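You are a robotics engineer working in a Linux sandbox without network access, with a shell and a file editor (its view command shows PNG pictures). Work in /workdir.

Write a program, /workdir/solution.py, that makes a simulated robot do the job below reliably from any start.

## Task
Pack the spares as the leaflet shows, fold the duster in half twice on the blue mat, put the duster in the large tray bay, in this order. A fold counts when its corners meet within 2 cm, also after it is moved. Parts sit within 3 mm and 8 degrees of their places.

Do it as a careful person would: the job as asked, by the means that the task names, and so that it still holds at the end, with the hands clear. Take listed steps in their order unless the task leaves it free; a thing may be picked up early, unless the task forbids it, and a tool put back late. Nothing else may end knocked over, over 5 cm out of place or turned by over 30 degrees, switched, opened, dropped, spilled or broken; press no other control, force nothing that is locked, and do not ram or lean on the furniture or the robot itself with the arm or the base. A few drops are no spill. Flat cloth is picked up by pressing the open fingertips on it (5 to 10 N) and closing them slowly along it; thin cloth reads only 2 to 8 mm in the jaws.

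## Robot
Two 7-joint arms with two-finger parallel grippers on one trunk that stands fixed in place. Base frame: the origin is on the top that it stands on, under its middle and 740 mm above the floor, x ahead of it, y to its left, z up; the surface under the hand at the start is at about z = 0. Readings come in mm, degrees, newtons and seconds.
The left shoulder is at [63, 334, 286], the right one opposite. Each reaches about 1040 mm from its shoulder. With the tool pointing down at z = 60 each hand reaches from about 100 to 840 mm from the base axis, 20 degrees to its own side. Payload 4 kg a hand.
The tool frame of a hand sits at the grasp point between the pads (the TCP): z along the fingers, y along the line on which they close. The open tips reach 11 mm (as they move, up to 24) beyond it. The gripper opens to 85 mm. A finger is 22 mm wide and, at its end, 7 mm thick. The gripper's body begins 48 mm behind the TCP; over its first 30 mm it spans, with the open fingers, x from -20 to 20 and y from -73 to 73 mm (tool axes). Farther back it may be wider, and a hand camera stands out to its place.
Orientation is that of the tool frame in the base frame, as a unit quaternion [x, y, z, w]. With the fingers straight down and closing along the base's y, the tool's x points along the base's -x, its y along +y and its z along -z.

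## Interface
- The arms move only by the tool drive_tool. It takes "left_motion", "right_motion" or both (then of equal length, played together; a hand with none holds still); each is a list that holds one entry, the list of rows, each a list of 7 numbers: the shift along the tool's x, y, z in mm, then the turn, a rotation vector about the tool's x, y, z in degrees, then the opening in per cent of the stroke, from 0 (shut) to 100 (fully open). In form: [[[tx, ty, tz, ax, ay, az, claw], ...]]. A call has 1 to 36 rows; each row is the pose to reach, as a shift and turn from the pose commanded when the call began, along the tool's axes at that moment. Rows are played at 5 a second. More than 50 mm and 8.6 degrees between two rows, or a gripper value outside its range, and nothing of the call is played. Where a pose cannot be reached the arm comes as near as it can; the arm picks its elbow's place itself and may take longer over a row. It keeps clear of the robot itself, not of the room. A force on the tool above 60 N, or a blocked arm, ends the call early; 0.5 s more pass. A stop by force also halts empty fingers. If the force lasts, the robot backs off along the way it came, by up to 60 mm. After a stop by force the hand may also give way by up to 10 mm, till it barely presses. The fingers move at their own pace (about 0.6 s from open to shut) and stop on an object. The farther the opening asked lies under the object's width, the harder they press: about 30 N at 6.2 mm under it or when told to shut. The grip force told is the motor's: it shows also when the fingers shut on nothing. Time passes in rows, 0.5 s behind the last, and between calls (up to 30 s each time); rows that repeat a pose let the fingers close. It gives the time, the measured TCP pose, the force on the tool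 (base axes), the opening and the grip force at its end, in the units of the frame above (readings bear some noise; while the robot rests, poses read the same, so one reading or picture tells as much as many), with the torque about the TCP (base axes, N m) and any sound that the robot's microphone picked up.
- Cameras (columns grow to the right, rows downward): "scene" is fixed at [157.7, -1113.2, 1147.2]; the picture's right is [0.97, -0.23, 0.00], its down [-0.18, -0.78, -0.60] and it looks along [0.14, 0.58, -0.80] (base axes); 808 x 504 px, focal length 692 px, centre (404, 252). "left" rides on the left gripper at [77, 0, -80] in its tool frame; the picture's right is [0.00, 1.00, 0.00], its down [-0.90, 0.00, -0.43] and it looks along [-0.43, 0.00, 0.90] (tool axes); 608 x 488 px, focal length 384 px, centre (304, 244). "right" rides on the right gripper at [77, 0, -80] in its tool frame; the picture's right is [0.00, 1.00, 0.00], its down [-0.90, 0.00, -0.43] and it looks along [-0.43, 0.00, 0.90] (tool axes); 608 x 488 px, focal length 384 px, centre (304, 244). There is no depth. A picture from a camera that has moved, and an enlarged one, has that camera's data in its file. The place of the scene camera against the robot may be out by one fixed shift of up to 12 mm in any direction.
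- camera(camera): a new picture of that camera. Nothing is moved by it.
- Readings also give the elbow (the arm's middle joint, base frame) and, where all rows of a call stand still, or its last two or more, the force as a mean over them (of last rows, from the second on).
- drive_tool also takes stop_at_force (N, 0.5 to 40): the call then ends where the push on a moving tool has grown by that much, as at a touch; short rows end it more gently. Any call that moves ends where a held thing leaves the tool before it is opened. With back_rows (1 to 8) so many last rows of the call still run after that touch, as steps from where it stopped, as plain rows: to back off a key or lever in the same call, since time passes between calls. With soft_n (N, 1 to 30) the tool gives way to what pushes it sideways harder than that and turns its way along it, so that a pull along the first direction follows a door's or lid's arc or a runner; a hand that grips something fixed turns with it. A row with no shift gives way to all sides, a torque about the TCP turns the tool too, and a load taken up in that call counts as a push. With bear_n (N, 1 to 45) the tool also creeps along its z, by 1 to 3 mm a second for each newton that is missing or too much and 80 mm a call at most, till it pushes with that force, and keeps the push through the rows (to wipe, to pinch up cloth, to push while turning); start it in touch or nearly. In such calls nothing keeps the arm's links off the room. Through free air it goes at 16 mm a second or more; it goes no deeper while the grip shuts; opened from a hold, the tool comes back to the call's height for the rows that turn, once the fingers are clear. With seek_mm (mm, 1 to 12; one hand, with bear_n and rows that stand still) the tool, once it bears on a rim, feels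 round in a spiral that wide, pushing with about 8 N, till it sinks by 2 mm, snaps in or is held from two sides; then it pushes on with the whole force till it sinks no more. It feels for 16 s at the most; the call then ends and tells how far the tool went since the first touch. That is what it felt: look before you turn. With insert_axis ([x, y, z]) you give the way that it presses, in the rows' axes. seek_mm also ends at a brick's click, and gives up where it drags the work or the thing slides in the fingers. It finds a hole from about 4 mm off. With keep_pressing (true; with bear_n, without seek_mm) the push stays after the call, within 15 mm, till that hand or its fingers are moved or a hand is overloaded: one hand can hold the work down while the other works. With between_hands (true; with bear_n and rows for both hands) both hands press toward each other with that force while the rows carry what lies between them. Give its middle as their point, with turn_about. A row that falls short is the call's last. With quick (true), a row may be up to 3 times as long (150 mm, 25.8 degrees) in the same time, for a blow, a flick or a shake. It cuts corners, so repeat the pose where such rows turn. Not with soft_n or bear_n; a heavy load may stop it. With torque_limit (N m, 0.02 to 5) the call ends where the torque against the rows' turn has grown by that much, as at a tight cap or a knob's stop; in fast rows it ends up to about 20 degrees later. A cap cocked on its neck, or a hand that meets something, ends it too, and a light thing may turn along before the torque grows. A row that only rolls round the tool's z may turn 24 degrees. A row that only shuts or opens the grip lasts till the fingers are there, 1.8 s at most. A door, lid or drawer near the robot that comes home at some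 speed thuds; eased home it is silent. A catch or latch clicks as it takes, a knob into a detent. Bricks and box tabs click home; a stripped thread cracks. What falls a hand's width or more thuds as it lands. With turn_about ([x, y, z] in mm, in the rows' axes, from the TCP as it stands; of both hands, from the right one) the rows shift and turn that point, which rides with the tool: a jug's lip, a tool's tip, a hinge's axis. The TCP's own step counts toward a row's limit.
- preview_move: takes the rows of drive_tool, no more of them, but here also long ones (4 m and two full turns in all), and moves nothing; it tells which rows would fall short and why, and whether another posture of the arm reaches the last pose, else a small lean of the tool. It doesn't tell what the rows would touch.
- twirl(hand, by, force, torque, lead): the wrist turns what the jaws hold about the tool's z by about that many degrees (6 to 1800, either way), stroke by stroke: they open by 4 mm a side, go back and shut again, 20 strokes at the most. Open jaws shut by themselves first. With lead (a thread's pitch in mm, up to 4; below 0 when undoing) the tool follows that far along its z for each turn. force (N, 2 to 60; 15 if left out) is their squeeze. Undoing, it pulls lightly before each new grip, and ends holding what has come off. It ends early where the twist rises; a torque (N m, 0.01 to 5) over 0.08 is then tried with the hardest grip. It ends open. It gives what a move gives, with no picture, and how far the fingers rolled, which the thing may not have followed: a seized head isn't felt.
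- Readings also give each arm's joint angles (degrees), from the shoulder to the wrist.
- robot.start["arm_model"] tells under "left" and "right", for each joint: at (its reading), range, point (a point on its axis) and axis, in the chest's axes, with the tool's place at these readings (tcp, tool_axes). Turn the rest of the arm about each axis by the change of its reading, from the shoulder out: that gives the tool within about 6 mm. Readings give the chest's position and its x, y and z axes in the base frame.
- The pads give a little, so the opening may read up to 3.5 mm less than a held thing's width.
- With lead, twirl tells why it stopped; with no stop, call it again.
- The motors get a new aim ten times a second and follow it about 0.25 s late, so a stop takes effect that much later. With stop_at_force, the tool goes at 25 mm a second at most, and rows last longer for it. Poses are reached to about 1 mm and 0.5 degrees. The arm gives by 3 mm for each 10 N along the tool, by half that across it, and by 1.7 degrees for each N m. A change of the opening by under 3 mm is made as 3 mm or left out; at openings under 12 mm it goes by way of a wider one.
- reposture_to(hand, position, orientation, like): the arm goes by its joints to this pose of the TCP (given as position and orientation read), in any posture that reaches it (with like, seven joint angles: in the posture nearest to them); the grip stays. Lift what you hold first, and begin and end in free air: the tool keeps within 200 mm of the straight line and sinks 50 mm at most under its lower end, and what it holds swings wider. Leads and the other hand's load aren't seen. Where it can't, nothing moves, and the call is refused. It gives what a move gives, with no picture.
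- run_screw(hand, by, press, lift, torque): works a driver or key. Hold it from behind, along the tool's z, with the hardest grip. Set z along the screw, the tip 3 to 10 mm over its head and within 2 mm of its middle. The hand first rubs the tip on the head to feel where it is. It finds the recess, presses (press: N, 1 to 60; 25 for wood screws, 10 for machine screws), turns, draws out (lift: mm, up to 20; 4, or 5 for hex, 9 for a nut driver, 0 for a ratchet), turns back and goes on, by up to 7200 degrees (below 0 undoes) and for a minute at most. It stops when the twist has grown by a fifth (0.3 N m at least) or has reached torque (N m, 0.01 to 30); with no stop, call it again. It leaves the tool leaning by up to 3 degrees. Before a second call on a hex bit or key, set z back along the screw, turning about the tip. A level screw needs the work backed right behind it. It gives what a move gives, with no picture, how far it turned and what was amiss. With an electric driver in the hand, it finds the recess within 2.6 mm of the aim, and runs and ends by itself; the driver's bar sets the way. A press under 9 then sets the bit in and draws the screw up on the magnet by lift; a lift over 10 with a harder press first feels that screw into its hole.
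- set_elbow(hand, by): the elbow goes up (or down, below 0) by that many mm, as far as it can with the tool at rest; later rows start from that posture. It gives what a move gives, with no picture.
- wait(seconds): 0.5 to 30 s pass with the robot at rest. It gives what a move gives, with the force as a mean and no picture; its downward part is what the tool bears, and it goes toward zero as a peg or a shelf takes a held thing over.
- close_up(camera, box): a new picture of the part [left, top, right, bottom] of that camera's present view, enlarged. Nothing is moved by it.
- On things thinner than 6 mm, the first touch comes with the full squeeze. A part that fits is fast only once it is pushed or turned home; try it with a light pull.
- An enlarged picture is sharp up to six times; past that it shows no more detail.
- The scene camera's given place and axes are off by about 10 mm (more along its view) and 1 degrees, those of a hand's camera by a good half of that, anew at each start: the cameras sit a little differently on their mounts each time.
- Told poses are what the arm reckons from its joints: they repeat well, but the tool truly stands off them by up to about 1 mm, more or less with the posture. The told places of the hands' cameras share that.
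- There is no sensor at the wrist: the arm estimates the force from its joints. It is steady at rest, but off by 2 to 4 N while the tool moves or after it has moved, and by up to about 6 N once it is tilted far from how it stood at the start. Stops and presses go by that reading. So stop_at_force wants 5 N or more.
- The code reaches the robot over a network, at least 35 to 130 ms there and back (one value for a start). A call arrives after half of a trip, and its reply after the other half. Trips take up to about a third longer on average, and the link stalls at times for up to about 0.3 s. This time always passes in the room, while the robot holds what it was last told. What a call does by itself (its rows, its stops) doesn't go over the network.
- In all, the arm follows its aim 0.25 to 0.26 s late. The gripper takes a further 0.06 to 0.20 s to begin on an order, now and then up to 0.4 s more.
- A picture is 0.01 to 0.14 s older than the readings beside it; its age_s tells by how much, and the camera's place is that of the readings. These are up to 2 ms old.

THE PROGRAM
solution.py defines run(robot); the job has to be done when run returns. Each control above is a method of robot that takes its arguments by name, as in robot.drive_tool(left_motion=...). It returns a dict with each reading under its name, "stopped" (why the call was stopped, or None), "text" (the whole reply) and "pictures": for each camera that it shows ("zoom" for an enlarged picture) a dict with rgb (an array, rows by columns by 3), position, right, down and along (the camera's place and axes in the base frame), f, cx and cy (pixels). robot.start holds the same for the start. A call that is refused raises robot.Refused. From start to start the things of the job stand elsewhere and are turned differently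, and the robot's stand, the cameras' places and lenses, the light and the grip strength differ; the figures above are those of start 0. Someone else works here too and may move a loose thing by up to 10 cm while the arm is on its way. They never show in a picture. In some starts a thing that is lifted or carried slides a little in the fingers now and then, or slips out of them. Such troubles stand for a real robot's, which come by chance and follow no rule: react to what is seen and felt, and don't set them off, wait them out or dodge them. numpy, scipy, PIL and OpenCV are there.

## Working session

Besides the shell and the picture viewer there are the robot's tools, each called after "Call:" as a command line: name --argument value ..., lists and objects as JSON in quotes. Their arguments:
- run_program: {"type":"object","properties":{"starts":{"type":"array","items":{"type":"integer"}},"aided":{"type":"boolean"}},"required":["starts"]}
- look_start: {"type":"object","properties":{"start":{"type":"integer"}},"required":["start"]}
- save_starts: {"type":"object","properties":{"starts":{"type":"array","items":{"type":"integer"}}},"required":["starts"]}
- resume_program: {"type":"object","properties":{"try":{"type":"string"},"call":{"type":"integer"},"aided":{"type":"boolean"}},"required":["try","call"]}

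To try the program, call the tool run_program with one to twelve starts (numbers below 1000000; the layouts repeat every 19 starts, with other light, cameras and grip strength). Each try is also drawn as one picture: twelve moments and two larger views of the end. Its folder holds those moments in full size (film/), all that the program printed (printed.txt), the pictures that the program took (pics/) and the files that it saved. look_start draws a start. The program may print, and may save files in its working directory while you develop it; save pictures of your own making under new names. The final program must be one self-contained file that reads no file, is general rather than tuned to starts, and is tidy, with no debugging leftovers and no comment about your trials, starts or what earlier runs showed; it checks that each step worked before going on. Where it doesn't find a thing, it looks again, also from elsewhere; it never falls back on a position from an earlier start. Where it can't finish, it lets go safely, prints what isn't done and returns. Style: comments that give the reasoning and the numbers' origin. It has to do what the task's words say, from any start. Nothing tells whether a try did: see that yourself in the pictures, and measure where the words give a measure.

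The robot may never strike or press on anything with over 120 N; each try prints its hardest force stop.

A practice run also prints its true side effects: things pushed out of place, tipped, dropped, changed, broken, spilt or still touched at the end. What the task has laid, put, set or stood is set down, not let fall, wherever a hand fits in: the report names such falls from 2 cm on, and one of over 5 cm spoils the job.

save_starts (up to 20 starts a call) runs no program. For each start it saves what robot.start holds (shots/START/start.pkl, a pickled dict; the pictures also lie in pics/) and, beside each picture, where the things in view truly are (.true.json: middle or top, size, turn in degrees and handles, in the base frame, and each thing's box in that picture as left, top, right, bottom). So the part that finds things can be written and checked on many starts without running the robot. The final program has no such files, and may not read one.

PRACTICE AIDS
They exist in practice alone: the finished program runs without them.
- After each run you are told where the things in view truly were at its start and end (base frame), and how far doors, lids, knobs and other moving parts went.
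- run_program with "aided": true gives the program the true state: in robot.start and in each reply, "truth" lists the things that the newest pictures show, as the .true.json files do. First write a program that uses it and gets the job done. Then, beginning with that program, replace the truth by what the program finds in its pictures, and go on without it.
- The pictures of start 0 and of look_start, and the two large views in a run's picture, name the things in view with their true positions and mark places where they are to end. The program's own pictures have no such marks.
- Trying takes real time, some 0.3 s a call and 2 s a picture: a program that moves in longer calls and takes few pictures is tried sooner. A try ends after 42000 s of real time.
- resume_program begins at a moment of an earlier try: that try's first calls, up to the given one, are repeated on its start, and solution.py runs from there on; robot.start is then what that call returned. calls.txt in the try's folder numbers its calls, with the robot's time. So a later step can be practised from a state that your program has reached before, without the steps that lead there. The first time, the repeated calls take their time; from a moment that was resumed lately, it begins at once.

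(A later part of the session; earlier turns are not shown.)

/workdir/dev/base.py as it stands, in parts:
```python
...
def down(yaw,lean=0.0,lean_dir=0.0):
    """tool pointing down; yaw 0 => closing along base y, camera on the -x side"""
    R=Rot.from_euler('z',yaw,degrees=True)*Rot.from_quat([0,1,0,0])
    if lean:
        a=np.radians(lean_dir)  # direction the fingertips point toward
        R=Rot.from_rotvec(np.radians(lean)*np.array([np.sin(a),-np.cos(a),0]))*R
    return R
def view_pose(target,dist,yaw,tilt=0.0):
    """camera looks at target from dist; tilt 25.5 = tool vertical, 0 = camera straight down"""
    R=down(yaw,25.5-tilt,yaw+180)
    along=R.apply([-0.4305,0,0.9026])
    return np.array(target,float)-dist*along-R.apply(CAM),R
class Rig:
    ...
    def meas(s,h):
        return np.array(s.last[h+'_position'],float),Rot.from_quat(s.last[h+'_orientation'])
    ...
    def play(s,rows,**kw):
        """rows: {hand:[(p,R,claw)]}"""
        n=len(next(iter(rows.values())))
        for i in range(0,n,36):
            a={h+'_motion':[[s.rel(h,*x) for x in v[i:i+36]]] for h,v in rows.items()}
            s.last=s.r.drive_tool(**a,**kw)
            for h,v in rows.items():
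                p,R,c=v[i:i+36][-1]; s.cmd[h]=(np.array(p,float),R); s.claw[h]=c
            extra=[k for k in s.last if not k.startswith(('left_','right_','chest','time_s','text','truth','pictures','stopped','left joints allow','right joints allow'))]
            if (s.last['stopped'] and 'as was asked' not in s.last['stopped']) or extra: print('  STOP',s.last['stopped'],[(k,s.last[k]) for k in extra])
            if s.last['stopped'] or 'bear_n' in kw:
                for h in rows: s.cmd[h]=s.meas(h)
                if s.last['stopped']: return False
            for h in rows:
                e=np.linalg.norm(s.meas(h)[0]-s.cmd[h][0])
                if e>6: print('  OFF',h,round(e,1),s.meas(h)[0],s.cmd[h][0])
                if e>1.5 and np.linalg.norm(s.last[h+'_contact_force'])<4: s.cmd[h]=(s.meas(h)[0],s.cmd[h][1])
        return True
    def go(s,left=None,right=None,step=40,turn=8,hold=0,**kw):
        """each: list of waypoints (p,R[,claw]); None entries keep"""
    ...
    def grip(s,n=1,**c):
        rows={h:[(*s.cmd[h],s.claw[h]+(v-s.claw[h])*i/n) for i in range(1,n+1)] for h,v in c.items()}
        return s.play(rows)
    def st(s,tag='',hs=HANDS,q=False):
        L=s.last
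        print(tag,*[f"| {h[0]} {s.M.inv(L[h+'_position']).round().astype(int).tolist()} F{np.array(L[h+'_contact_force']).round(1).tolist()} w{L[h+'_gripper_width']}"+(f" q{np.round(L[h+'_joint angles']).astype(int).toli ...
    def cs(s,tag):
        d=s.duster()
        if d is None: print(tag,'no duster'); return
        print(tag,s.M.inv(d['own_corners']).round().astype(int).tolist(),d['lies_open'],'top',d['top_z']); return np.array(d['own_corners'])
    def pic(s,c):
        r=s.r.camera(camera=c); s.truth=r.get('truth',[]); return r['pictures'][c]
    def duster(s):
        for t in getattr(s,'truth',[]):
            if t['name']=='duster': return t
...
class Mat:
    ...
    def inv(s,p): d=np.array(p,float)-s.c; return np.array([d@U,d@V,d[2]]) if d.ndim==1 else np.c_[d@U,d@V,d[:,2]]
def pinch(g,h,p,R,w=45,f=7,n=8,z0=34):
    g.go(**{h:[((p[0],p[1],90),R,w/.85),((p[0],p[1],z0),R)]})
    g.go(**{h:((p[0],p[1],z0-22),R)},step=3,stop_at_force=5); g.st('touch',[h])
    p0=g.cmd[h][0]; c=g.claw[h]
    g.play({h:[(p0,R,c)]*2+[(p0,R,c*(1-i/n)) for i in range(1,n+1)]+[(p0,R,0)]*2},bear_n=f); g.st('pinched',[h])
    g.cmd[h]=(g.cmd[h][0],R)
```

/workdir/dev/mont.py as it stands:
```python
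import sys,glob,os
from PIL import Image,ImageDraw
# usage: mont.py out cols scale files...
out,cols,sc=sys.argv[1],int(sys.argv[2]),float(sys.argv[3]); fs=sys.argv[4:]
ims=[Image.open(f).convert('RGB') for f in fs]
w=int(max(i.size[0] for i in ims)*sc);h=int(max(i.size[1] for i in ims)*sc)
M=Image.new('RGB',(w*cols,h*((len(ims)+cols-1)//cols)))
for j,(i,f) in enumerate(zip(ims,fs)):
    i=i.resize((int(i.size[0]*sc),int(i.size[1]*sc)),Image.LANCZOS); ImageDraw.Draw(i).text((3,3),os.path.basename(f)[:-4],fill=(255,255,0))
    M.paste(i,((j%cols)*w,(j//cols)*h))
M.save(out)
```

Call:
resume_program --try "008_start13" --call 68 --aided true

```text
start 13: the program ran to its end; ended at 189 s after 23 calls; force stops 0; side effects: none; picture: runs/009_start13/film.png
truly, at the start (base frame, mm): spares tray middle [354.0, -403.0, 12.0], turned -45.0 degrees; red wire nozzle middle [559.0, -437.0, 23.0], turned -19.0 degrees; yellow wire nozzle middle [373.0, -596.0, 23.0], turned -33.0 degrees; green wire nozzle middle [507.0, -633.0, 23.0], turned -28.0 degrees; spare sensor middle [578.0, -351.0, 23.0], turned -45.0 degrees; oil dropper middle [514.0, -552.0, 37.0], turned -20.0 degrees; grease pot middle [398.0, -645.0, 16.0], turned -48.0 degrees; test wire spool middle [493.0, -475.0, 17.0], turned -36.0 degrees; fuse pack middle [449.0, -601.0, 16.0], turned -58.0 degrees; duster middle [148.0, -157.0, 23.0], its own corners [[51.0, -182.0, 16.0], [137.0, -205.0, 5.0], [158.0, -205.0, 18.0], [185.0, -83.0, 4.0]], 24% lying open; blue mat top [124.0, -166.0, 3.0], turned -45.0 degrees; large tray bay top [309.0, -448.0, 4.0], turned -45.0 degrees; leaflet middle [603.0, -146.0, 133.0], turned -39.0 degrees
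truly, at the end (base frame, mm): spares tray middle [354.0, -403.0, 12.0], turned -45.0 degrees; red wire nozzle middle [559.0, -437.0, 23.0], turned -19.0 degrees; yellow wire nozzle middle [373.0, -596.0, 23.0], turned -33.0 degrees; green wire nozzle middle [507.0, -633.0, 23.0], turned -28.0 degrees; spare sensor middle [578.0, -351.0, 23.0], turned -45.0 degrees; oil dropper middle [514.0, -552.0, 37.0], turned -20.0 degrees; grease pot middle [398.0, -645.0, 16.0], turned -48.0 degrees; test wire spool middle [493.0, -475.0, 17.0], turned -36.0 degrees; fuse pack middle [449.0, -601.0, 16.0], turned -58.0 degrees; duster middle [256.0, -230.0, 16.0], its own corners [[201.0, -325.0, 8.0], [256.0, -134.0, 28.0], [237.0, -332.0, 41.0], [368.0, -135.0, 7.0]], 34% lying open; blue mat top [124.0, -166.0, 3.0], turned -45.0 degrees; large tray bay top [309.0, -448.0, 4.0], turned -45.0 degrees; leaflet middle [603.0, -146.0, 133.0], turned -39.0 degrees
start [[150, 181, 11], [-109, 182, 21], [-151, -18, 4], [120, -20, 12]] 0.71 top 31.0
every row is in reach every row is in reach
touch | l [-136, -13, 28] F[0.5, 1.9, 1.7] w30.4
pinched | l [-136, -13, 28] F[1.8, 0.9, 6.6] w0.0
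touch | r [109, -14, 30] F[1.5, -2.7, 1.3] w30.4
pinched | r [109, -14, 30] F[2.1, -0.4, 7.8] w2.8
pinched [[153, 168, 11], [-109, 182, 21], [-151, -18, 4], [116, -14, 19]] 0.71 top 31.0
d 244.8723136657144
hang [[220, 66, 65], [9, 168, 27], [197, 100, 62], [141, 130, 315]] 0.17 top 315.0
 | l [-115, 129, 321] F[-0.5, 0.4, -1.0] w0.0 | r [130, 130, 320] F[1.6, 0.7, 1.0] w2.0
 | l [-116, -71, 300] F[0.6, -0.1, 1.4] w0.0 | r [130, -70, 300] F[2.4, 1.1, 1.6] w2.0
 | l [-114, 185, 33] F[0.2, 0.6, -0.8] w0.0 | r [130, 185, 32] F[-0.2, -1.5, 0.3] w2.0
down [[166, -57, 7], [73, 117, 29], [199, -32, 45], [142, 186, 27]] 0.33 top 51.0
open [[167, -58, 8], [71, 116, 28], [198, -37, 41], [145, 190, 14]] 0.34 top 51.0
laid [[167, -58, 8], [71, 116, 28], [197, -37, 41], [151, 194, 7]] 0.34 top 51.0
```

```bash
cd /workdir; ls runs/009_start13/pics | tail -16 | tr '\n' ' '; python3 dev/mont.py tmp/a.png 3 0.8 $(ls runs/009_start13/pics/*.png | tail -n 7 | sed -n '2p;3p;7p'); tail -24 runs/009_start13/calls.txt | tr '\n' ';'
```

```text
092_left.json 092_left.png 093_left.json 093_left.png 102_left.json 102_left.png 107_right.json 107_right.png 110_scene.json 110_scene.png 113_scene.json 113_scene.png 115_scene.json 115_scene.png 118_left.json 118_left.png 68 139.5 s camera;69 139.6 s camera;70 141.9 s drive_tool;71 142.0 s preview_move;72 142.2 s preview_move;73 144.0 s drive_tool;74 145.5 s drive_tool;75 154.3 s drive_tool;76 154.5 s camera;77 157.1 s drive_tool;78 158.4 s drive_tool;79 167.3 s drive_tool;80 167.5 s camera;81 170.1 s drive_tool;82 172.9 s drive_tool;83 173.1 s camera;84 176.1 s drive_tool;85 181.7 s drive_tool;86 181.9 s camera;87 183.7 s drive_tool;88 183.9 s camera;89 185.2 s drive_tool;90 188.7 s drive_tool;91 188.8 s camera;
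```

View /workdir/tmp/a.png

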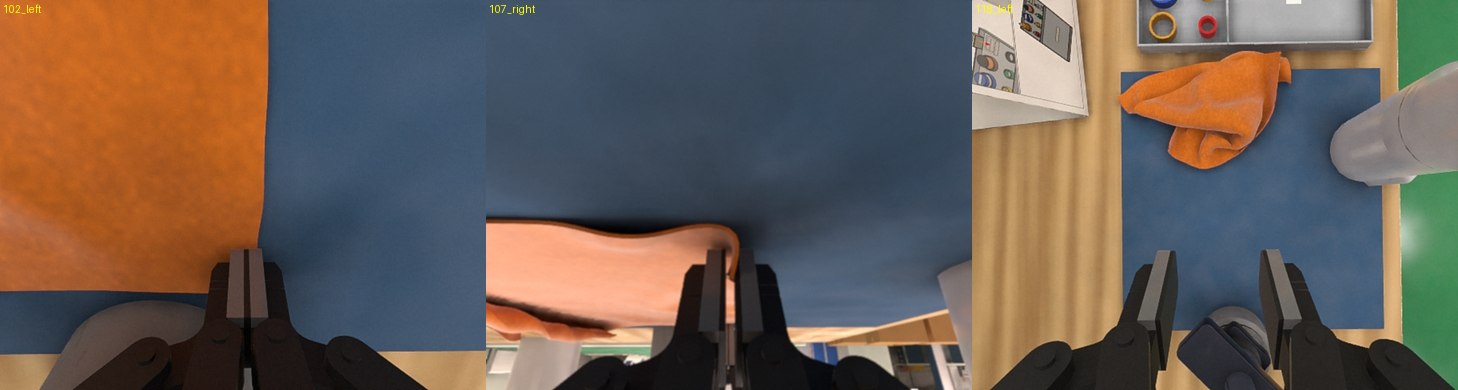

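```bash
cd /workdir
python3 - <<'EOF'
s=open('dev/base.py').read()
s=s.replace("""        for t in getattr(s,'truth',[]):""","""        for t in s.last.get('truth',[]):""")
s=s.replace("r=s.r.camera(camera=c); s.truth=r.get('truth',[]);","r=s.r.camera(camera=c); s.last=dict(s.last,truth=r.get('truth',[]));")
s=s[:s.index('def pinch')]+'''
def pinch(g,h,p,R,w=45,f=7,ws=None,z0=38,quiet=True):
    g.go(**{h:[((p[0],p[1],max(60,min(90,g.cmd[h][0][2]))),R,w/.85),((p[0],p[1],z0),R)]})
    g.go(**{h:((p[0],p[1],z0-22),R)},step=3,stop_at_force=5); zt=g.meas(h)[0][2]
    p0=g.cmd[h][0]; c=g.claw[h]
    if ws is None: ws=list(np.arange(w-4,12.5,-4))
    t=g.last['time_s']
    g.play({h:[(p0,R,c)]*2+[(p0,R,x/.85) for x in ws]+[(p0,R,0)]*2},bear_n=f)
    g.cmd[h]=(g.cmd[h][0],R)
    return f"zt{zt} z{g.meas(h)[0][2]} F{g.last[h+'_contact_force'][2]} w{g.last[h+'_gripper_width']} dt{g.last['time_s']-t:.1f}"
def tilt(R,ax,deg): return R*Rot.from_euler(ax,deg,degrees=True)
'''
open('dev/base.py','w').write(s)
EOF
cat > solution.py <<'EOF'
import sys; sys.path.insert(0,'/workdir/dev')
from base import *
def run(robot):
    g=Rig(robot); M=g.M=Mat((124,-166))
    R=down(135)
    g.pic('left')
    g.go(left=(M(-120,30,200),R))
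    def cn(): return np.array(g.duster()['own_corners'][2])
    # outer finger is on the -v side; roll>0 lowers it
    for w,ins,f,roll,lean in [(30,6,7,0,0),(30,6,7,6,0),(30,0,7,6,0),(45,6,7,0,0),(45,6,7,4,0),(30,6,7,0,25),(30,6,10,0,0),(45,14,7,0,0),(30,12,7,6,0),(30,6,5,12,0)]:
        c=cn(); Rr=Rot.from_rotvec(U*np.radians(roll))*down(135,lean,-45)
        tip=Rr.apply([0,0,22]); tip[2]=0
        p=c+U*16+V*ins-tip
        s=pinch(g,'left',p,Rr,w=w,f=f); c1=cn(); p1=g.cmd['left'][0].copy()
        g.go(left=(p1+[0,0,30],None),step=15); c2=cn(); w2=g.last['left_gripper_width']; t2=g.meas('left')[0]
        g.pic('left')
        g.go(left=(p1+[0,0,3],None),step=15); g.grip(n=2,left=35); g.go(left=(p1+[0,0,40],None),step=15); c3=cn()
        f_=lambda x:(M.inv(x)-M.inv(c)).round().astype(int).tolist()
        print((w,ins,f,roll,lean),s,'w2',w2,'shut',f_(c1),'vsTCP',(M.inv(c2)-M.inv(t2)).round().astype(int).tolist(),'after',f_(c3))
EOF
```

```text
(no output)
```

Call:
resume_program --try "008_start13" --call 68 --aided true

```text
start 13: the program ran to its end; ended at 254 s after 82 calls; force stops 0; side effects: none; picture: runs/010_start13/film.png
truly, at the start (base frame, mm): spares tray middle [354.0, -403.0, 12.0], turned -45.0 degrees; red wire nozzle middle [559.0, -437.0, 23.0], turned -19.0 degrees; yellow wire nozzle middle [373.0, -596.0, 23.0], turned -33.0 degrees; green wire nozzle middle [507.0, -633.0, 23.0], turned -28.0 degrees; spare sensor middle [578.0, -351.0, 23.0], turned -45.0 degrees; oil dropper middle [514.0, -552.0, 37.0], turned -20.0 degrees; grease pot middle [398.0, -645.0, 16.0], turned -48.0 degrees; test wire spool middle [493.0, -475.0, 17.0], turned -36.0 degrees; fuse pack middle [449.0, -601.0, 16.0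], turned -58.0 degrees; duster middle [148.0, -157.0, 23.0], its own corners [[51.0, -182.0, 16.0], [137.0, -205.0, 5.0], [158.0, -205.0, 18.0], [185.0, -83.0, 4.0]], 24% lying open; blue mat top [124.0, -166.0, 3.0], turned -45.0 degrees; large tray bay top [309.0, -448.0, 4.0], turned -45.0 degrees; leaflet middle [603.0, -146.0, 133.0], turned -39.0 degrees
truly, at the end (base frame, mm): spares tray middle [354.0, -403.0, 12.0], turned -45.0 degrees; red wire nozzle middle [559.0, -437.0, 23.0], turned -19.0 degrees; yellow wire nozzle middle [373.0, -596.0, 23.0], turned -33.0 degrees; green wire nozzle middle [507.0, -633.0, 23.0], turned -28.0 degrees; spare sensor middle [578.0, -351.0, 23.0], turned -45.0 degrees; oil dropper middle [514.0, -552.0, 37.0], turned -20.0 degrees; grease pot middle [398.0, -645.0, 16.0], turned -48.0 degrees; test wire spool middle [493.0, -475.0, 17.0], turned -36.0 degrees; fuse pack middle [449.0, -601.0, 16.0], turned -58.0 degrees; duster middle [180.0, -98.0, 9.0], its own corners [[343.0, -147.0, 10.0], [176.0, 41.0, 20.0], [5.0, -72.0, 4.0], [193.0, -264.0, 12.0]], 70% lying open; blue mat top [124.0, -166.0, 3.0], turned -45.0 degrees; large tray bay top [309.0, -448.0, 4.0], turned -45.0 degrees; leaflet middle [603.0, -146.0, 133.0], turned -39.0 degrees
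ot's body; short by 4.0 mm and 0.0 degrees)")]
  OFF left 35.1 [ 19.4 -64.7  71.3] [ 26.2 -73.4  38. ]
  STOP None [('left hand out of reach, approached as far as the arm can', "row 2 (row 2: the arm would meet the robot's body; short by 4.0 mm and 0.0 degrees)")]
  OFF left 53.9 [ 19.8 -65.2  68.9] [ 26.2 -73.4  16. ]
  STOP None [('left hand out of reach, approached as far as the arm can', "row 1 (row 1: the arm would meet the robot's body; short by 0.0 mm and 0.0 degrees)")]
  OFF left 8.1 [ 25.2 -71.3  98.1] [ 19.8 -65.3  99.1]
  OFF left 8.0 [ 15.  -59.3  74.5] [ 19.8 -65.3  72.1]
  OFF left 11.1 [ 26.1 -73.8 105.9] [ 19.8 -65.3 109.1]
(45, 14, 7, 0, 0) zt68.9 z69.1 F1.0 w44.8 dt0.9 w2 0.0 shut [0, 0, 0] vsTCP [-14, -15, -94] after [0, 0, 0]
  STOP None [('left hand out of reach, approached as far as the arm can', "row 2 (row 2: the arm would meet the robot's body; short by 3.0 mm and 0.0 degrees)")]
  OFF left 32.3 [ 16.3 -66.6  68. ] [ 23.2 -76.5  38. ]
  STOP None [('left hand out of reach, approached as far as the arm can', "row 1 (row 1: the arm would meet the robot's body; short by 3.0 mm and 0.0 degrees)")]
  OFF left 53.8 [ 16.4 -66.7  68.5] [ 23.2 -76.5  16. ]
  STOP None [('left hand out of reach, approached as far as the arm can', "row 1 (row 1: the arm would meet the robot's body; short by 0.0 mm and 0.0 degrees)")]
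  OFF left 9.4 [ 22.  -74.2  97.5] [ 16.6 -66.5  98.3]
  OFF left 9.1 [ 11.2 -59.7  73.9] [ 16.6 -66.5  71.3]
  OFF left 11.2 [ 23.1 -75.1 105.3] [ 16.6 -66.5 108.3]
(30, 12, 7, 6, 0) zt68.5 z68.3 F0.1 w30.0 dt1.7 w2 0.0 shut [0, 0, 0] vsTCP [-14, -10, -94] after [0, 0, 0]
  STOP None [('left hand out of reach, approached as far as the arm can', "row 3 (row 3: the arm would meet the robot's body; short by 27.0 mm and 0.0 degrees)")]
  OFF left 30.4 [  9.7 -72.3  65.7] [ 17.3 -82.3  38. ]
  STOP None [('left hand out of reach, approached as far as the arm can', "row 2 (row 2: the arm would meet the robot's body; short by 6.0 mm and 0.0 degrees)")]
  OFF left 51.4 [  9.8 -72.3  65.9] [ 17.3 -82.3  16. ]
  STOP None [('left hand out of reach, approached as far as the arm can', "row 1 (row 1: the arm would meet the robot's body; short by 0.0 mm and 0.0 degrees)")]
  OFF left 9.0 [ 15.7 -79.1  94.4] [  9.8 -72.4  95.1]
  OFF left 7.9 [  4.9 -67.2  71.4] [  9.8 -72.4  68.1]
  OFF left 9.6 [ 15.6 -79.5 102.1] [  9.8 -72.4 105.1]
(30, 6, 5, 12, 0) zt65.9 z65.1 F1.0 w29.6 dt0.9 w2 0.0 shut [0, 0, 0] vsTCP [-13, -3, -90] after [0, 0, 0]
```

```bash
cd /workdir; grep '^(' runs/010_start13/printed.txt; head -3 runs/010_start13/printed.txt
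```

```text
(30, 6, 7, 0, 0) zt28.3 z28.6 F5.6 w0.0 dt3.0 w2 0.0 shut [0, 0, 0] vsTCP [-16, -7, -53] after [0, -1, 0]
(30, 6, 7, 6, 0) zt28.7 z28.1 F6.7 w0.0 dt2.7 w2 0.0 shut [0, 4, 0] vsTCP [-16, 0, -50] after [-1, 4, 0]
(30, 0, 7, 6, 0) zt28.7 z28.1 F7.1 w0.0 dt2.5 w2 0.0 shut [1, 0, 0] vsTCP [-16, 2, -51] after [0, 0, 0]
(45, 6, 7, 0, 0) zt26.4 z28.7 F7.2 w3.6 dt8.4 w2 2.4 shut [2, 8, 0] vsTCP [-14, 0, -24] after [1, -5, 0]
(45, 6, 7, 4, 0) zt26.6 z28.2 F5.7 w3.2 dt12.8 w2 2.8 shut [1, 7, 0] vsTCP [-15, 1, -24] after [0, 3, 0]
(30, 6, 7, 0, 25) zt65.6 z44.1 F0.4 w0.0 dt2.5 w2 0.0 shut [0, 0, 0] vsTCP [-24, -4, -70] after [0, 0, 0]
(30, 6, 10, 0, 0) zt67.7 z67.7 F1.1 w30.0 dt0.9 w2 0.0 shut [0, 0, 0] vsTCP [-20, -5, -93] after [0, 0, 0]
(45, 14, 7, 0, 0) zt68.9 z69.1 F1.0 w44.8 dt0.9 w2 0.0 shut [0, 0, 0] vsTCP [-14, -15, -94] after [0, 0, 0]
(30, 12, 7, 6, 0) zt68.5 z68.3 F0.1 w30.0 dt1.7 w2 0.0 shut [0, 0, 0] vsTCP [-14, -10, -94] after [0, 0, 0]
(30, 6, 5, 12, 0) zt65.9 z65.1 F1.0 w29.6 dt0.9 w2 0.0 shut [0, 0, 0] vsTCP [-13, -3, -90] after [0, 0, 0]
  STOP stopped in row 2 (left hand): the held thing left the tool; the commanded pose is now the measured one []
(30, 6, 7, 0, 0) zt28.3 z28.6 F5.6 w0.0 dt3.0 w2 0.0 shut [0, 0, 0] vsTCP [-16, -7, -53] after [0, -1, 0]
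(30, 6, 7, 6, 0) zt28.7 z28.1 F6.7 w0.0 dt2.7 w2 0.0 shut [0, 4, 0] vsTCP [-16, 0, -50] after [-1, 4, 0]
```

```bash
cd /workdir
sed -i "s/print('  STOP',s.last\['stopped'\],\[(k,s.last\[k\]) for k in extra\])/print('  STOP',str(s.last['stopped'])[:70],[str(s.last[k])[:90] for k in extra])/" dev/base.py
cat > solution.py <<'EOF'
import sys; sys.path.insert(0,'/workdir/dev')
from base import *
def run(robot):
    g=Rig(robot); M=g.M=Mat((124,-166))
    R=down(135); RL=down(135,35,135)
    g.pic('left'); C=g.cs('start')
    c1,c2=C[3],C[2]
    g.go(left=(M(-120,30,200),R),right=(M(140,60,200),RL))
    print(pinch(g,'left',c2+U*16+V*6,R,w=45))
    print(pinch(g,'right',c1-U*12+V*6,RL,w=45)); g.pic('right'); g.cs('pinched')
    d=np.linalg.norm((g.cmd['right'][0]-g.cmd['left'][0])[:2]); print('d',d)
    def pair(v,z,d,ur=150,RR=R): return dict(left=(M(ur-d,v,z),R),right=(M(ur,v,z),RR))
    g.go(**pair(50,150,d,RR=down(135,15,135)),step=25)
    g.go(**pair(130,330,d),step=25,hold=3); g.pic('scene'); g.cs('hang'); g.st()
    g.go(**pair(-70,300,d),step=25,hold=3); g.cs('near')
    g.go(**pair(190,32,d),step=15); g.st(); g.cs('down')
    g.grip(n=3,left=40,right=40); g.cs('open')
    g.go(**pair(190,150,d))
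    g.go(left=[view_pose(M(0,50),450,135,0)],right=[((450,-450,330),R)]); g.pic('left'); g.cs('laid')
EOF
```

```text
(no output)
```

Call:
resume_program --try "008_start13" --call 68 --aided true

```text
start 13: the program ran to its end; ended at 183 s after 18 calls; force stops 0; side effects: none; picture: runs/011_start13/film.png
truly, at the start (base frame, mm): spares tray middle [354.0, -403.0, 12.0], turned -45.0 degrees; red wire nozzle middle [559.0, -437.0, 23.0], turned -19.0 degrees; yellow wire nozzle middle [373.0, -596.0, 23.0], turned -33.0 degrees; green wire nozzle middle [507.0, -633.0, 23.0], turned -28.0 degrees; spare sensor middle [578.0, -351.0, 23.0], turned -45.0 degrees; oil dropper middle [514.0, -552.0, 37.0], turned -20.0 degrees; grease pot middle [398.0, -645.0, 16.0], turned -48.0 degrees; test wire spool middle [493.0, -475.0, 17.0], turned -36.0 degrees; fuse pack middle [449.0, -601.0, 16.0], turned -58.0 degrees; duster middle [148.0, -157.0, 23.0], its own corners [[51.0, -182.0, 16.0], [137.0, -205.0, 5.0], [158.0, -205.0, 18.0], [185.0, -83.0, 4.0]], 24% lying open; blue mat top [124.0, -166.0, 3.0], turned -45.0 degrees; large tray bay top [309.0, -448.0, 4.0], turned -45.0 degrees; leaflet middle [603.0, -146.0, 133.0], turned -39.0 degrees
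truly, at the end (base frame, mm): spares tray middle [354.0, -403.0, 12.0], turned -45.0 degrees; red wire nozzle middle [559.0, -437.0, 23.0], turned -19.0 degrees; yellow wire nozzle middle [373.0, -596.0, 23.0], turned -33.0 degrees; green wire nozzle middle [507.0, -633.0, 23.0], turned -28.0 degrees; spare sensor middle [578.0, -351.0, 23.0], turned -45.0 degrees; oil dropper middle [514.0, -552.0, 37.0], turned -20.0 degrees; grease pot middle [398.0, -645.0, 16.0], turned -48.0 degrees; test wire spool middle [493.0, -475.0, 17.0], turned -36.0 degrees; fuse pack middle [449.0, -601.0, 16.0], turned -58.0 degrees; duster middle [223.0, -129.0, 5.0], its own corners [[234.0, -319.0, 8.0], [49.0, -122.0, 5.0], [198.0, 46.0, 17.0], [404.0, -115.0, 1.0]], 91% lying open; blue mat top [124.0, -166.0, 3.0], turned -45.0 degrees; large tray bay top [309.0, -448.0, 4.0], turned -45.0 degrees; leaflet middle [603.0, -146.0, 133.0], turned -39.0 degrees
start [[150, 181, 11], [-109, 182, 21], [-151, -18, 4], [120, -20, 12]] 0.71 top 31.0
zt26.4 z28.6 F7.9 w3.6 dt8.4
zt28.3 z29.1 F5.7 w8.8 dt3.3
pinched [[151, 151, 8], [-108, 183, 21], [-148, -11, 4], [110, -16, 21]] 0.71 top 31.0
d 243.60814846798536
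hang [[186, 128, 68], [-87, 136, 70], [-106, 132, 304], [151, 131, 323]] 0.07 top 323.0
 | l [-94, 132, 330] F[2.8, -2.6, -0.5] w2.4 | r [148, 130, 330] F[-3.4, 2.6, -2.0] w2.8
near [[186, -53, 38], [-86, -49, 40], [-104, -70, 275], [152, -70, 292]] 0.09 top 292.0
 | l [-92, 187, 31] F[2.4, -3.1, 1.7] w2.4 | r [150, 190, 34] F[-1.4, 0.9, 6.6] w3.6
down [[186, -30, 8], [-84, -22, 5], [-105, 187, 5], [154, 191, 27]] 0.83 top 27.0
open [[186, -30, 8], [-84, -22, 5], [-98, 202, 17], [155, 207, 31]] 0.9 top 31.0
laid [[186, -30, 8], [-84, -22, 5], [-98, 202, 17], [162, 234, 1]] 0.91 top 18.0
```

```bash
cd /workdir; python3 dev/mont.py tmp/a.png 3 0.8 $(ls runs/011_start13/pics/*.png | tail -n 3); tail -1 runs/011_start13/calls.txt
```

```text
86 183.4 s camera
```

View /workdir/tmp/a.png

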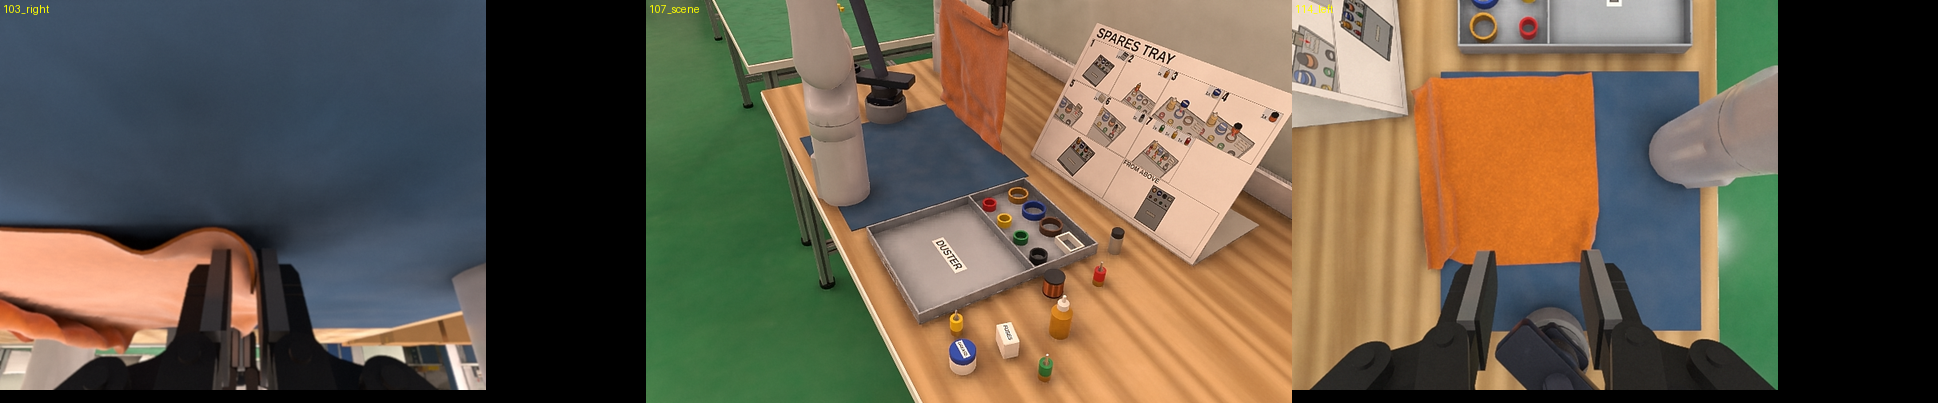

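```bash
cd /workdir
cat >> dev/base.py <<'EOF'
SH={'left':np.array([60,330,286.]),'right':np.array([60,-330,286.])}
def leaned(p,yaw=135,lean_dir=225,h='right',need=258):
    for a in range(0,50):
        R=down(yaw,a,lean_dir)
        if np.linalg.norm(np.array(p)-R.apply([0,0,310])-SH[h])>=need: break
    return R
EOF
cat > solution.py <<'EOF'
import sys; sys.path.insert(0,'/workdir/dev')
from base import *
def run(robot):
    g=Rig(robot); M=g.M=Mat((124,-166))
    R=down(135); RL=down(135,25,135)
    g.pic('left'); C=g.cs('start')
    c1,c2=C[0],C[1]
    g.go(left=(M(-70,30,200),R),right=(M(170,60,200),RL))
    print(pinch(g,'left',c2+U*16+V*6,R,w=45))
    print(pinch(g,'right',c1-U*14+V*6,RL,w=45)); g.cs('pinched')
    d=np.linalg.norm((g.cmd['right'][0]-g.cmd['left'][0])[:2]); print('d',d)
    def pair(*vz,ur=160): return dict(left=[(M(ur-d,v,z),R) for v,z in vz],right=[(M(ur,v,z),leaned(M(ur,v,z))) for v,z in vz])
    g.go(**pair((80,150),(200,320)),step=25,hold=3); g.cs('hang')
    g.go(**pair((195,280),(100,185),(30,110),(-40,40)),step=15); g.cs('down'); g.st()
    g.grip(n=3,left=40,right=40)
    g.go(**pair((-20,150),(100,200)))
    g.go(left=[view_pose(M(20,70),450,135,0)],right=[(M(300,100,300),R)]); g.pic('left'); C=g.cs('laid')
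    c1,c2=C[3],C[2]
    g.go(left=(M(-70,150,200),R),right=(M(170,150,200),R))
    e=(c1-c2); e[2]=0; e/=np.linalg.norm(e); n=np.array([-e[1],e[0],0]); Re=down(np.degrees(np.arctan2(e[1],e[0]))+180)
    print(pinch(g,'left',c2+e*16-n*6,Re,w=45))
    print(pinch(g,'right',c1-e*16-n*6,Re,w=45)); g.cs('pinched'); g.st()
    d=np.linalg.norm((g.cmd['right'][0]-g.cmd['left'][0])[:2]); print('d',d)
    g.go(**pair((130,150),(205,320)),step=25,hold=3); g.cs('hang'); g.st()
    g.go(**pair((200,280),(100,185),(20,105),(-60,40)),step=15); g.cs('down'); g.st(); g.pic('scene')
    g.go(**pair((-40,95),(10,140),(60,150)),step=15); C=g.cs('top'); g.pic('left'); g.pic('right')
    b=M.inv(C); vt=(b[0,1]+b[1,1])/2-6; ur=b[0,0]-16
    g.go(**pair((vt-50,120),(vt-15,75),(vt,33),ur=ur),step=12); g.cs('placed'); g.st()
    g.grip(n=4,left=53,right=53); g.cs('open')
    g.go(**pair((vt,150),ur=ur),step=15)
    g.go(left=[view_pose(M(20,70),450,135,0)],right=[(M(300,100,300),R)]); g.pic('left'); C=g.cs('folded')
EOF
```

```text
(no output)
```

Call:
resume_program --try "011_start13" --call 86 --aided true

```text
start 13: the program ran to its end; ended at 272 s after 32 calls; force stops 0; side effects: none; picture: runs/012_start13/film.png
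truly, at the start (base frame, mm): spares tray middle [354.0, -403.0, 12.0], turned -45.0 degrees; red wire nozzle middle [559.0, -437.0, 23.0], turned -19.0 degrees; yellow wire nozzle middle [373.0, -596.0, 23.0], turned -33.0 degrees; green wire nozzle middle [507.0, -633.0, 23.0], turned -28.0 degrees; spare sensor middle [578.0, -351.0, 23.0], turned -45.0 degrees; oil dropper middle [514.0, -552.0, 37.0], turned -20.0 degrees; grease pot middle [398.0, -645.0, 16.0], turned -48.0 degrees; test wire spool middle [493.0, -475.0, 17.0], turned -36.0 degrees; fuse pack middle [449.0, -601.0, 16.0], turned -58.0 degrees; duster middle [148.0, -157.0, 23.0], its own corners [[51.0, -182.0, 16.0], [137.0, -205.0, 5.0], [158.0, -205.0, 18.0], [185.0, -83.0, 4.0]], 24% lying open; blue mat top [124.0, -166.0, 3.0], turned -45.0 degrees; large tray bay top [309.0, -448.0, 4.0], turned -45.0 degrees; leaflet middle [603.0, -146.0, 133.0], turned -39.0 degrees
truly, at the end (base frame, mm): spares tray middle [354.0, -403.0, 12.0], turned -45.0 degrees; red wire nozzle middle [559.0, -437.0, 23.0], turned -19.0 degrees; yellow wire nozzle middle [373.0, -596.0, 23.0], turned -33.0 degrees; green wire nozzle middle [507.0, -633.0, 23.0], turned -28.0 degrees; spare sensor middle [578.0, -351.0, 23.0], turned -45.0 degrees; oil dropper middle [514.0, -552.0, 37.0], turned -20.0 degrees; grease pot middle [398.0, -645.0, 16.0], turned -48.0 degrees; test wire spool middle [493.0, -475.0, 17.0], turned -36.0 degrees; fuse pack middle [449.0, -601.0, 16.0], turned -58.0 degrees; duster middle [229.0, -105.0, 8.0], its own corners [[373.0, -159.0, 4.0], [163.0, -2.0, 11.0], [162.0, 30.0, 17.0], [350.0, -149.0, 8.0]], 46% lying open; blue mat top [124.0, -166.0, 3.0], turned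 -45.0 degrees; large tray bay top [309.0, -448.0, 4.0], turned -45.0 degrees; leaflet middle [603.0, -146.0, 133.0], turned -39.0 degrees
start [[186, -30, 8], [-84, -22, 5], [-98, 202, 17], [162, 234, 1]] 0.91 top 18.0
zt26.3 z28.9 F7.0 w10.4 dt3.2
zt28.7 z29.4 F6.6 w3.6 dt8.0
pinched [[181, -25, 4], [-85, -17, 6], [-101, 203, 16], [165, 223, 1]] 0.89 top 20.0
d 240.1715428605146
hang [[178, 199, 299], [-95, 198, 298], [-105, 202, 69], [160, 177, 53]] 0.1 top 312.0
down [[179, -49, 23], [-93, -39, 16], [-100, 182, 18], [164, 197, 2]] 0.89 top 30.0
 | l [-79, -39, 39] F[1.4, -0.3, 0.7] w10.4 | r [160, -41, 40] F[1.8, 0.6, -1.5] w2.4
laid [[182, -69, 7], [-87, -63, 5], [-100, 181, 18], [164, 197, 2]] 0.94 top 19.0
zt26.4 z28.8 F6.4 w4.0 dt9.4
zt25.9 z28.2 F7.4 w9.2 dt4.4
pinched [[180, -55, 4], [-94, -54, 4], [-100, 173, 12], [153, 192, 12]] 0.88 top 23.0
 | l [-83, 174, 30] F[-0.9, -0.7, 0.9] w2.0 | r [148, 188, 28] F[-3.4, -3.7, 7.4] w9.2
d 231.6968925126101
hang [[163, 188, 45], [-102, 215, 78], [-89, 206, 302], [165, 211, 297]] 0.11 top 313.0
 | l [-72, 206, 320] F[0.4, 0.6, -1.9] w2.0 | r [161, 207, 318] F[0.8, -0.4, 0.7] w8.8
down [[160, 173, 4], [-97, 144, 18], [-88, -59, 24], [166, -67, 19]] 0.82 top 40.0
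 | l [-71, -60, 41] F[0.5, -0.1, 1.0] w2.0 | r [161, -60, 40] F[2.4, -0.4, 1.7] w8.8
top [[160, 173, 4], [-97, 144, 18], [-88, 61, 134], [164, 64, 127]] 0.46 top 143.0
placed [[171, 181, 4], [-87, 146, 5], [-105, 153, 16], [148, 156, 12]] 0.44 top 27.0
 | l [-88, 152, 33] F[-0.5, 0.2, 0.9] w2.0 | r [144, 152, 33] F[1.6, 1.4, 1.0] w8.8
open [[171, 181, 4], [-88, 142, 9], [-112, 160, 18], [148, 172, 8]] 0.46 top 26.0
folded [[171, 181, 4], [-88, 144, 11], [-112, 165, 17], [148, 172, 8]] 0.46 top 26.0
```

```bash
cd /workdir; python3 dev/mont.py tmp/a.png 3 0.7 $(ls runs/012_start13/pics/*.png | tail -n 5); tail -1 runs/012_start13/calls.txt
```

```text
118 271.5 s camera
```

View /workdir/tmp/a.png

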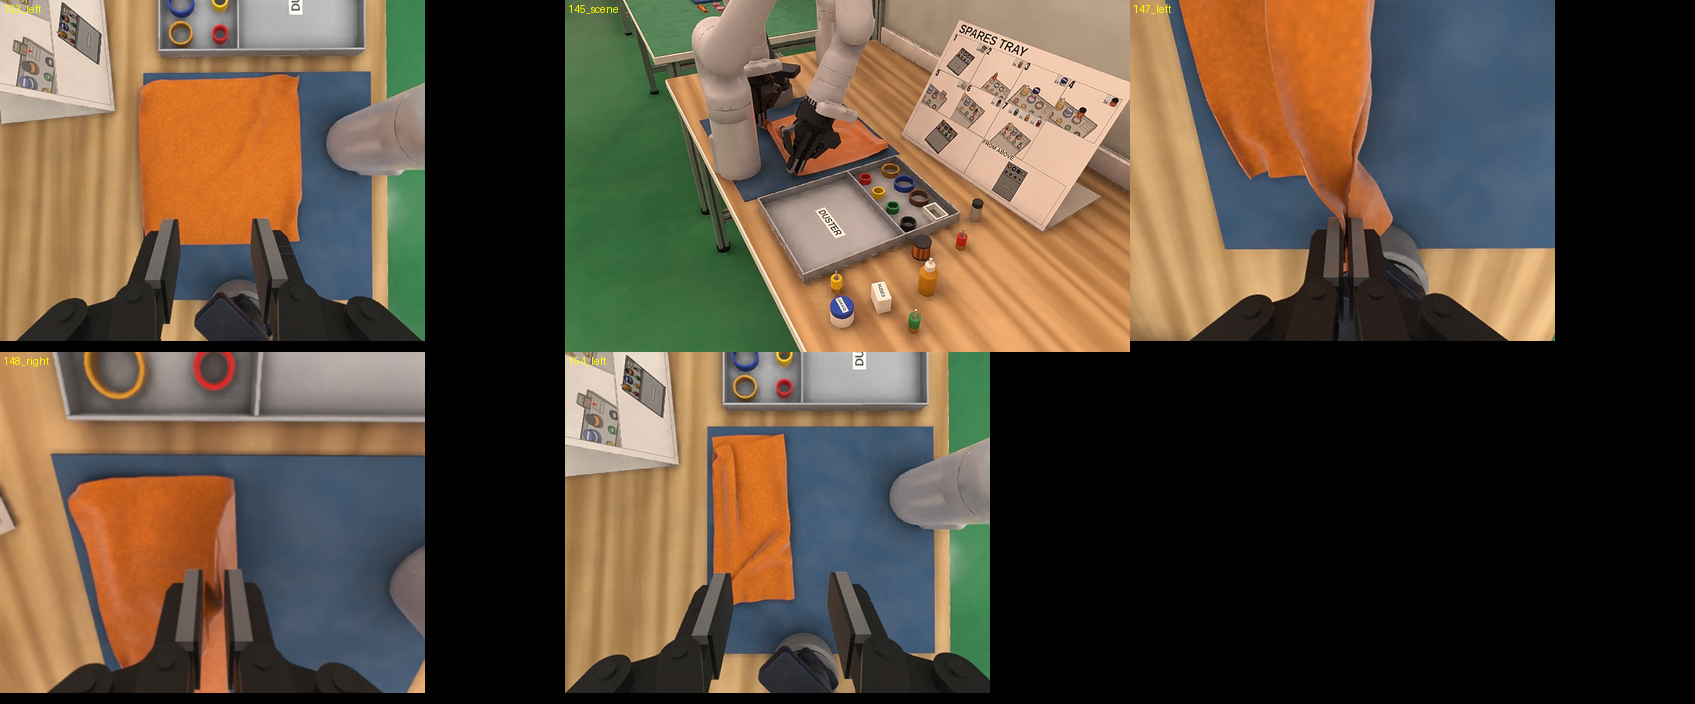

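```bash
cd /workdir; grep -n camera runs/012_start13/calls.txt | tail -6 | tr '\n' ';'; cat > solution.py <<'EOF'
import sys; sys.path.insert(0,'/workdir/dev')
from base import *
def run(robot):
    g=Rig(robot); M=g.M=Mat((124,-166))
    g.go(left=view_pose(M(-90,130,5),210,225,35)); g.pic('left')
    g.go(left=view_pose(M(-90,130,5),210,135,0)); g.pic('left')
    g.go(left=view_pose(M(-90,130,5),400,135,0),right=view_pose(M(160,130,5),210,135,35)); g.pic('right')
EOF
```

```text
87:87 183.5 s camera;100:100 222.3 s camera;110:110 256.2 s camera;112:112 259.6 s camera;113:113 259.8 s camera;118:118 271.5 s camera;
```

Call:
resume_program --try "012_start13" --call 118 --aided true

```text
start 13: the program ran to its end; ended at 281 s after 6 calls; force stops 0; side effects: none; picture: runs/013_start13/film.png
truly, at the start (base frame, mm): spares tray middle [354.0, -403.0, 12.0], turned -45.0 degrees; red wire nozzle middle [559.0, -437.0, 23.0], turned -19.0 degrees; yellow wire nozzle middle [373.0, -596.0, 23.0], turned -33.0 degrees; green wire nozzle middle [507.0, -633.0, 23.0], turned -28.0 degrees; spare sensor middle [578.0, -351.0, 23.0], turned -45.0 degrees; oil dropper middle [514.0, -552.0, 37.0], turned -20.0 degrees; grease pot middle [398.0, -645.0, 16.0], turned -48.0 degrees; test wire spool middle [493.0, -475.0, 17.0], turned -36.0 degrees; fuse pack middle [449.0, -601.0, 16.0], turned -58.0 degrees; duster middle [148.0, -157.0, 23.0], its own corners [[51.0, -182.0, 16.0], [137.0, -205.0, 5.0], [158.0, -205.0, 18.0], [185.0, -83.0, 4.0]], 24% lying open; blue mat top [124.0, -166.0, 3.0], turned -45.0 degrees; large tray bay top [309.0, -448.0, 4.0], turned -45.0 degrees; leaflet middle [603.0, -146.0, 133.0], turned -39.0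 degrees
truly, at the end (base frame, mm): spares tray middle [354.0, -403.0, 12.0], turned -45.0 degrees; red wire nozzle middle [559.0, -437.0, 23.0], turned -19.0 degrees; yellow wire nozzle middle [373.0, -596.0, 23.0], turned -33.0 degrees; green wire nozzle middle [507.0, -633.0, 23.0], turned -28.0 degrees; spare sensor middle [578.0, -351.0, 23.0], turned -45.0 degrees; oil dropper middle [514.0, -552.0, 37.0], turned -20.0 degrees; grease pot middle [398.0, -645.0, 16.0], turned -48.0 degrees; test wire spool middle [493.0, -475.0, 17.0], turned -36.0 degrees; fuse pack middle [449.0, -601.0, 16.0], turned -58.0 degrees; duster middle [229.0, -105.0, 8.0], its own corners [[373.0, -159.0, 4.0], [163.0, -2.0, 11.0], [162.0, 30.0, 17.0], [350.0, -149.0, 8.0]], 46% lying open; blue mat top [124.0, -166.0, 3.0], turned -45.0 degrees; large tray bay top [309.0, -448.0, 4.0], turned -45.0 degrees; leaflet middle [603.0, -146.0, 133.0], turned -39.0 degrees
```

```bash
cd /workdir; python3 dev/mont.py tmp/a.png 3 0.9 $(ls runs/013_start13/pics/*.png | tail -n 3)
```

```text
(no output)
```

View /workdir/tmp/a.png

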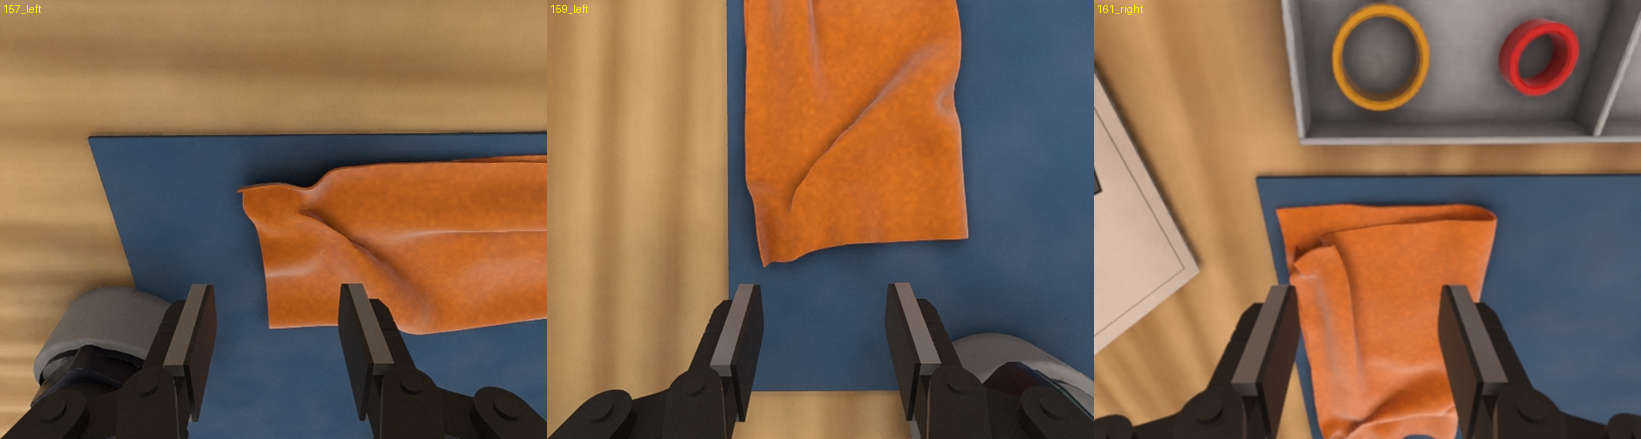

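```bash
cd /workdir; cat >> dev/base.py <<'EOF'
def stroke(g,h,p,d,R,f=3,claw=0,step=4,depth=None):
    g.go(**{h:[((p[0],p[1],70),R,claw),((p[0],p[1],46),R)]})
    g.go(**{h:((p[0],p[1],22),R)},step=3,stop_at_force=5); zt=g.meas(h)[0][2]
    p0=g.cmd[h][0].copy(); n=max(1,int(np.linalg.norm(d)/step))
    if depth is None:
        g.play({h:[(p0,R,claw)]*2+[(p0+d*i/n,R,claw) for i in range(1,n+1)]+[(p0+d,R,claw)]},bear_n=f)
    else:
        p0[2]=depth
        g.play({h:[(p0,R,claw)]*2+[(p0+d*i/n,R,claw) for i in range(1,n+1)]+[(p0+d,R,claw)]})
    s=f"zt{zt} z{g.meas(h)[0][2]} F{g.last[h+'_contact_force']}"
    g.go(**{h:(g.cmd[h][0]+[0,0,40],R)},step=15)
    return s
EOF
cat > solution.py <<'EOF'
import sys; sys.path.insert(0,'/workdir/dev')
from base import *
def run(robot):
    g=Rig(robot); M=g.M=Mat((124,-166)); R=down(135)
    g.pic('left'); g.cs('start')
    print(stroke(g,'right',M(125,140),U*12+V*4,R,f=3)); g.cs('a')
    print(stroke(g,'right',M(135,140),U*12+V*4,R,f=1.5)); g.cs('b')
    print(stroke(g,'right',M(145,120),V*50,R,f=3)); g.cs('c')
    g.go(right=view_pose(M(150,130,5),210,135,20)); g.pic('right')
    g.go(right=(M(300,100,300),R))
    print(stroke(g,'left',M(-85,145),U*15-V*10,R,f=3)); g.cs('d')
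    print(stroke(g,'left',M(-70,130),U*15,R,f=7)); g.cs('e')
    print(stroke(g,'left',M(-20,130),-U*60+V*10,R,f=2)); g.cs('f')
    g.go(left=view_pose(M(20,110,5),330,135,0)); g.pic('left')
EOF
```

```text
(no output)
```

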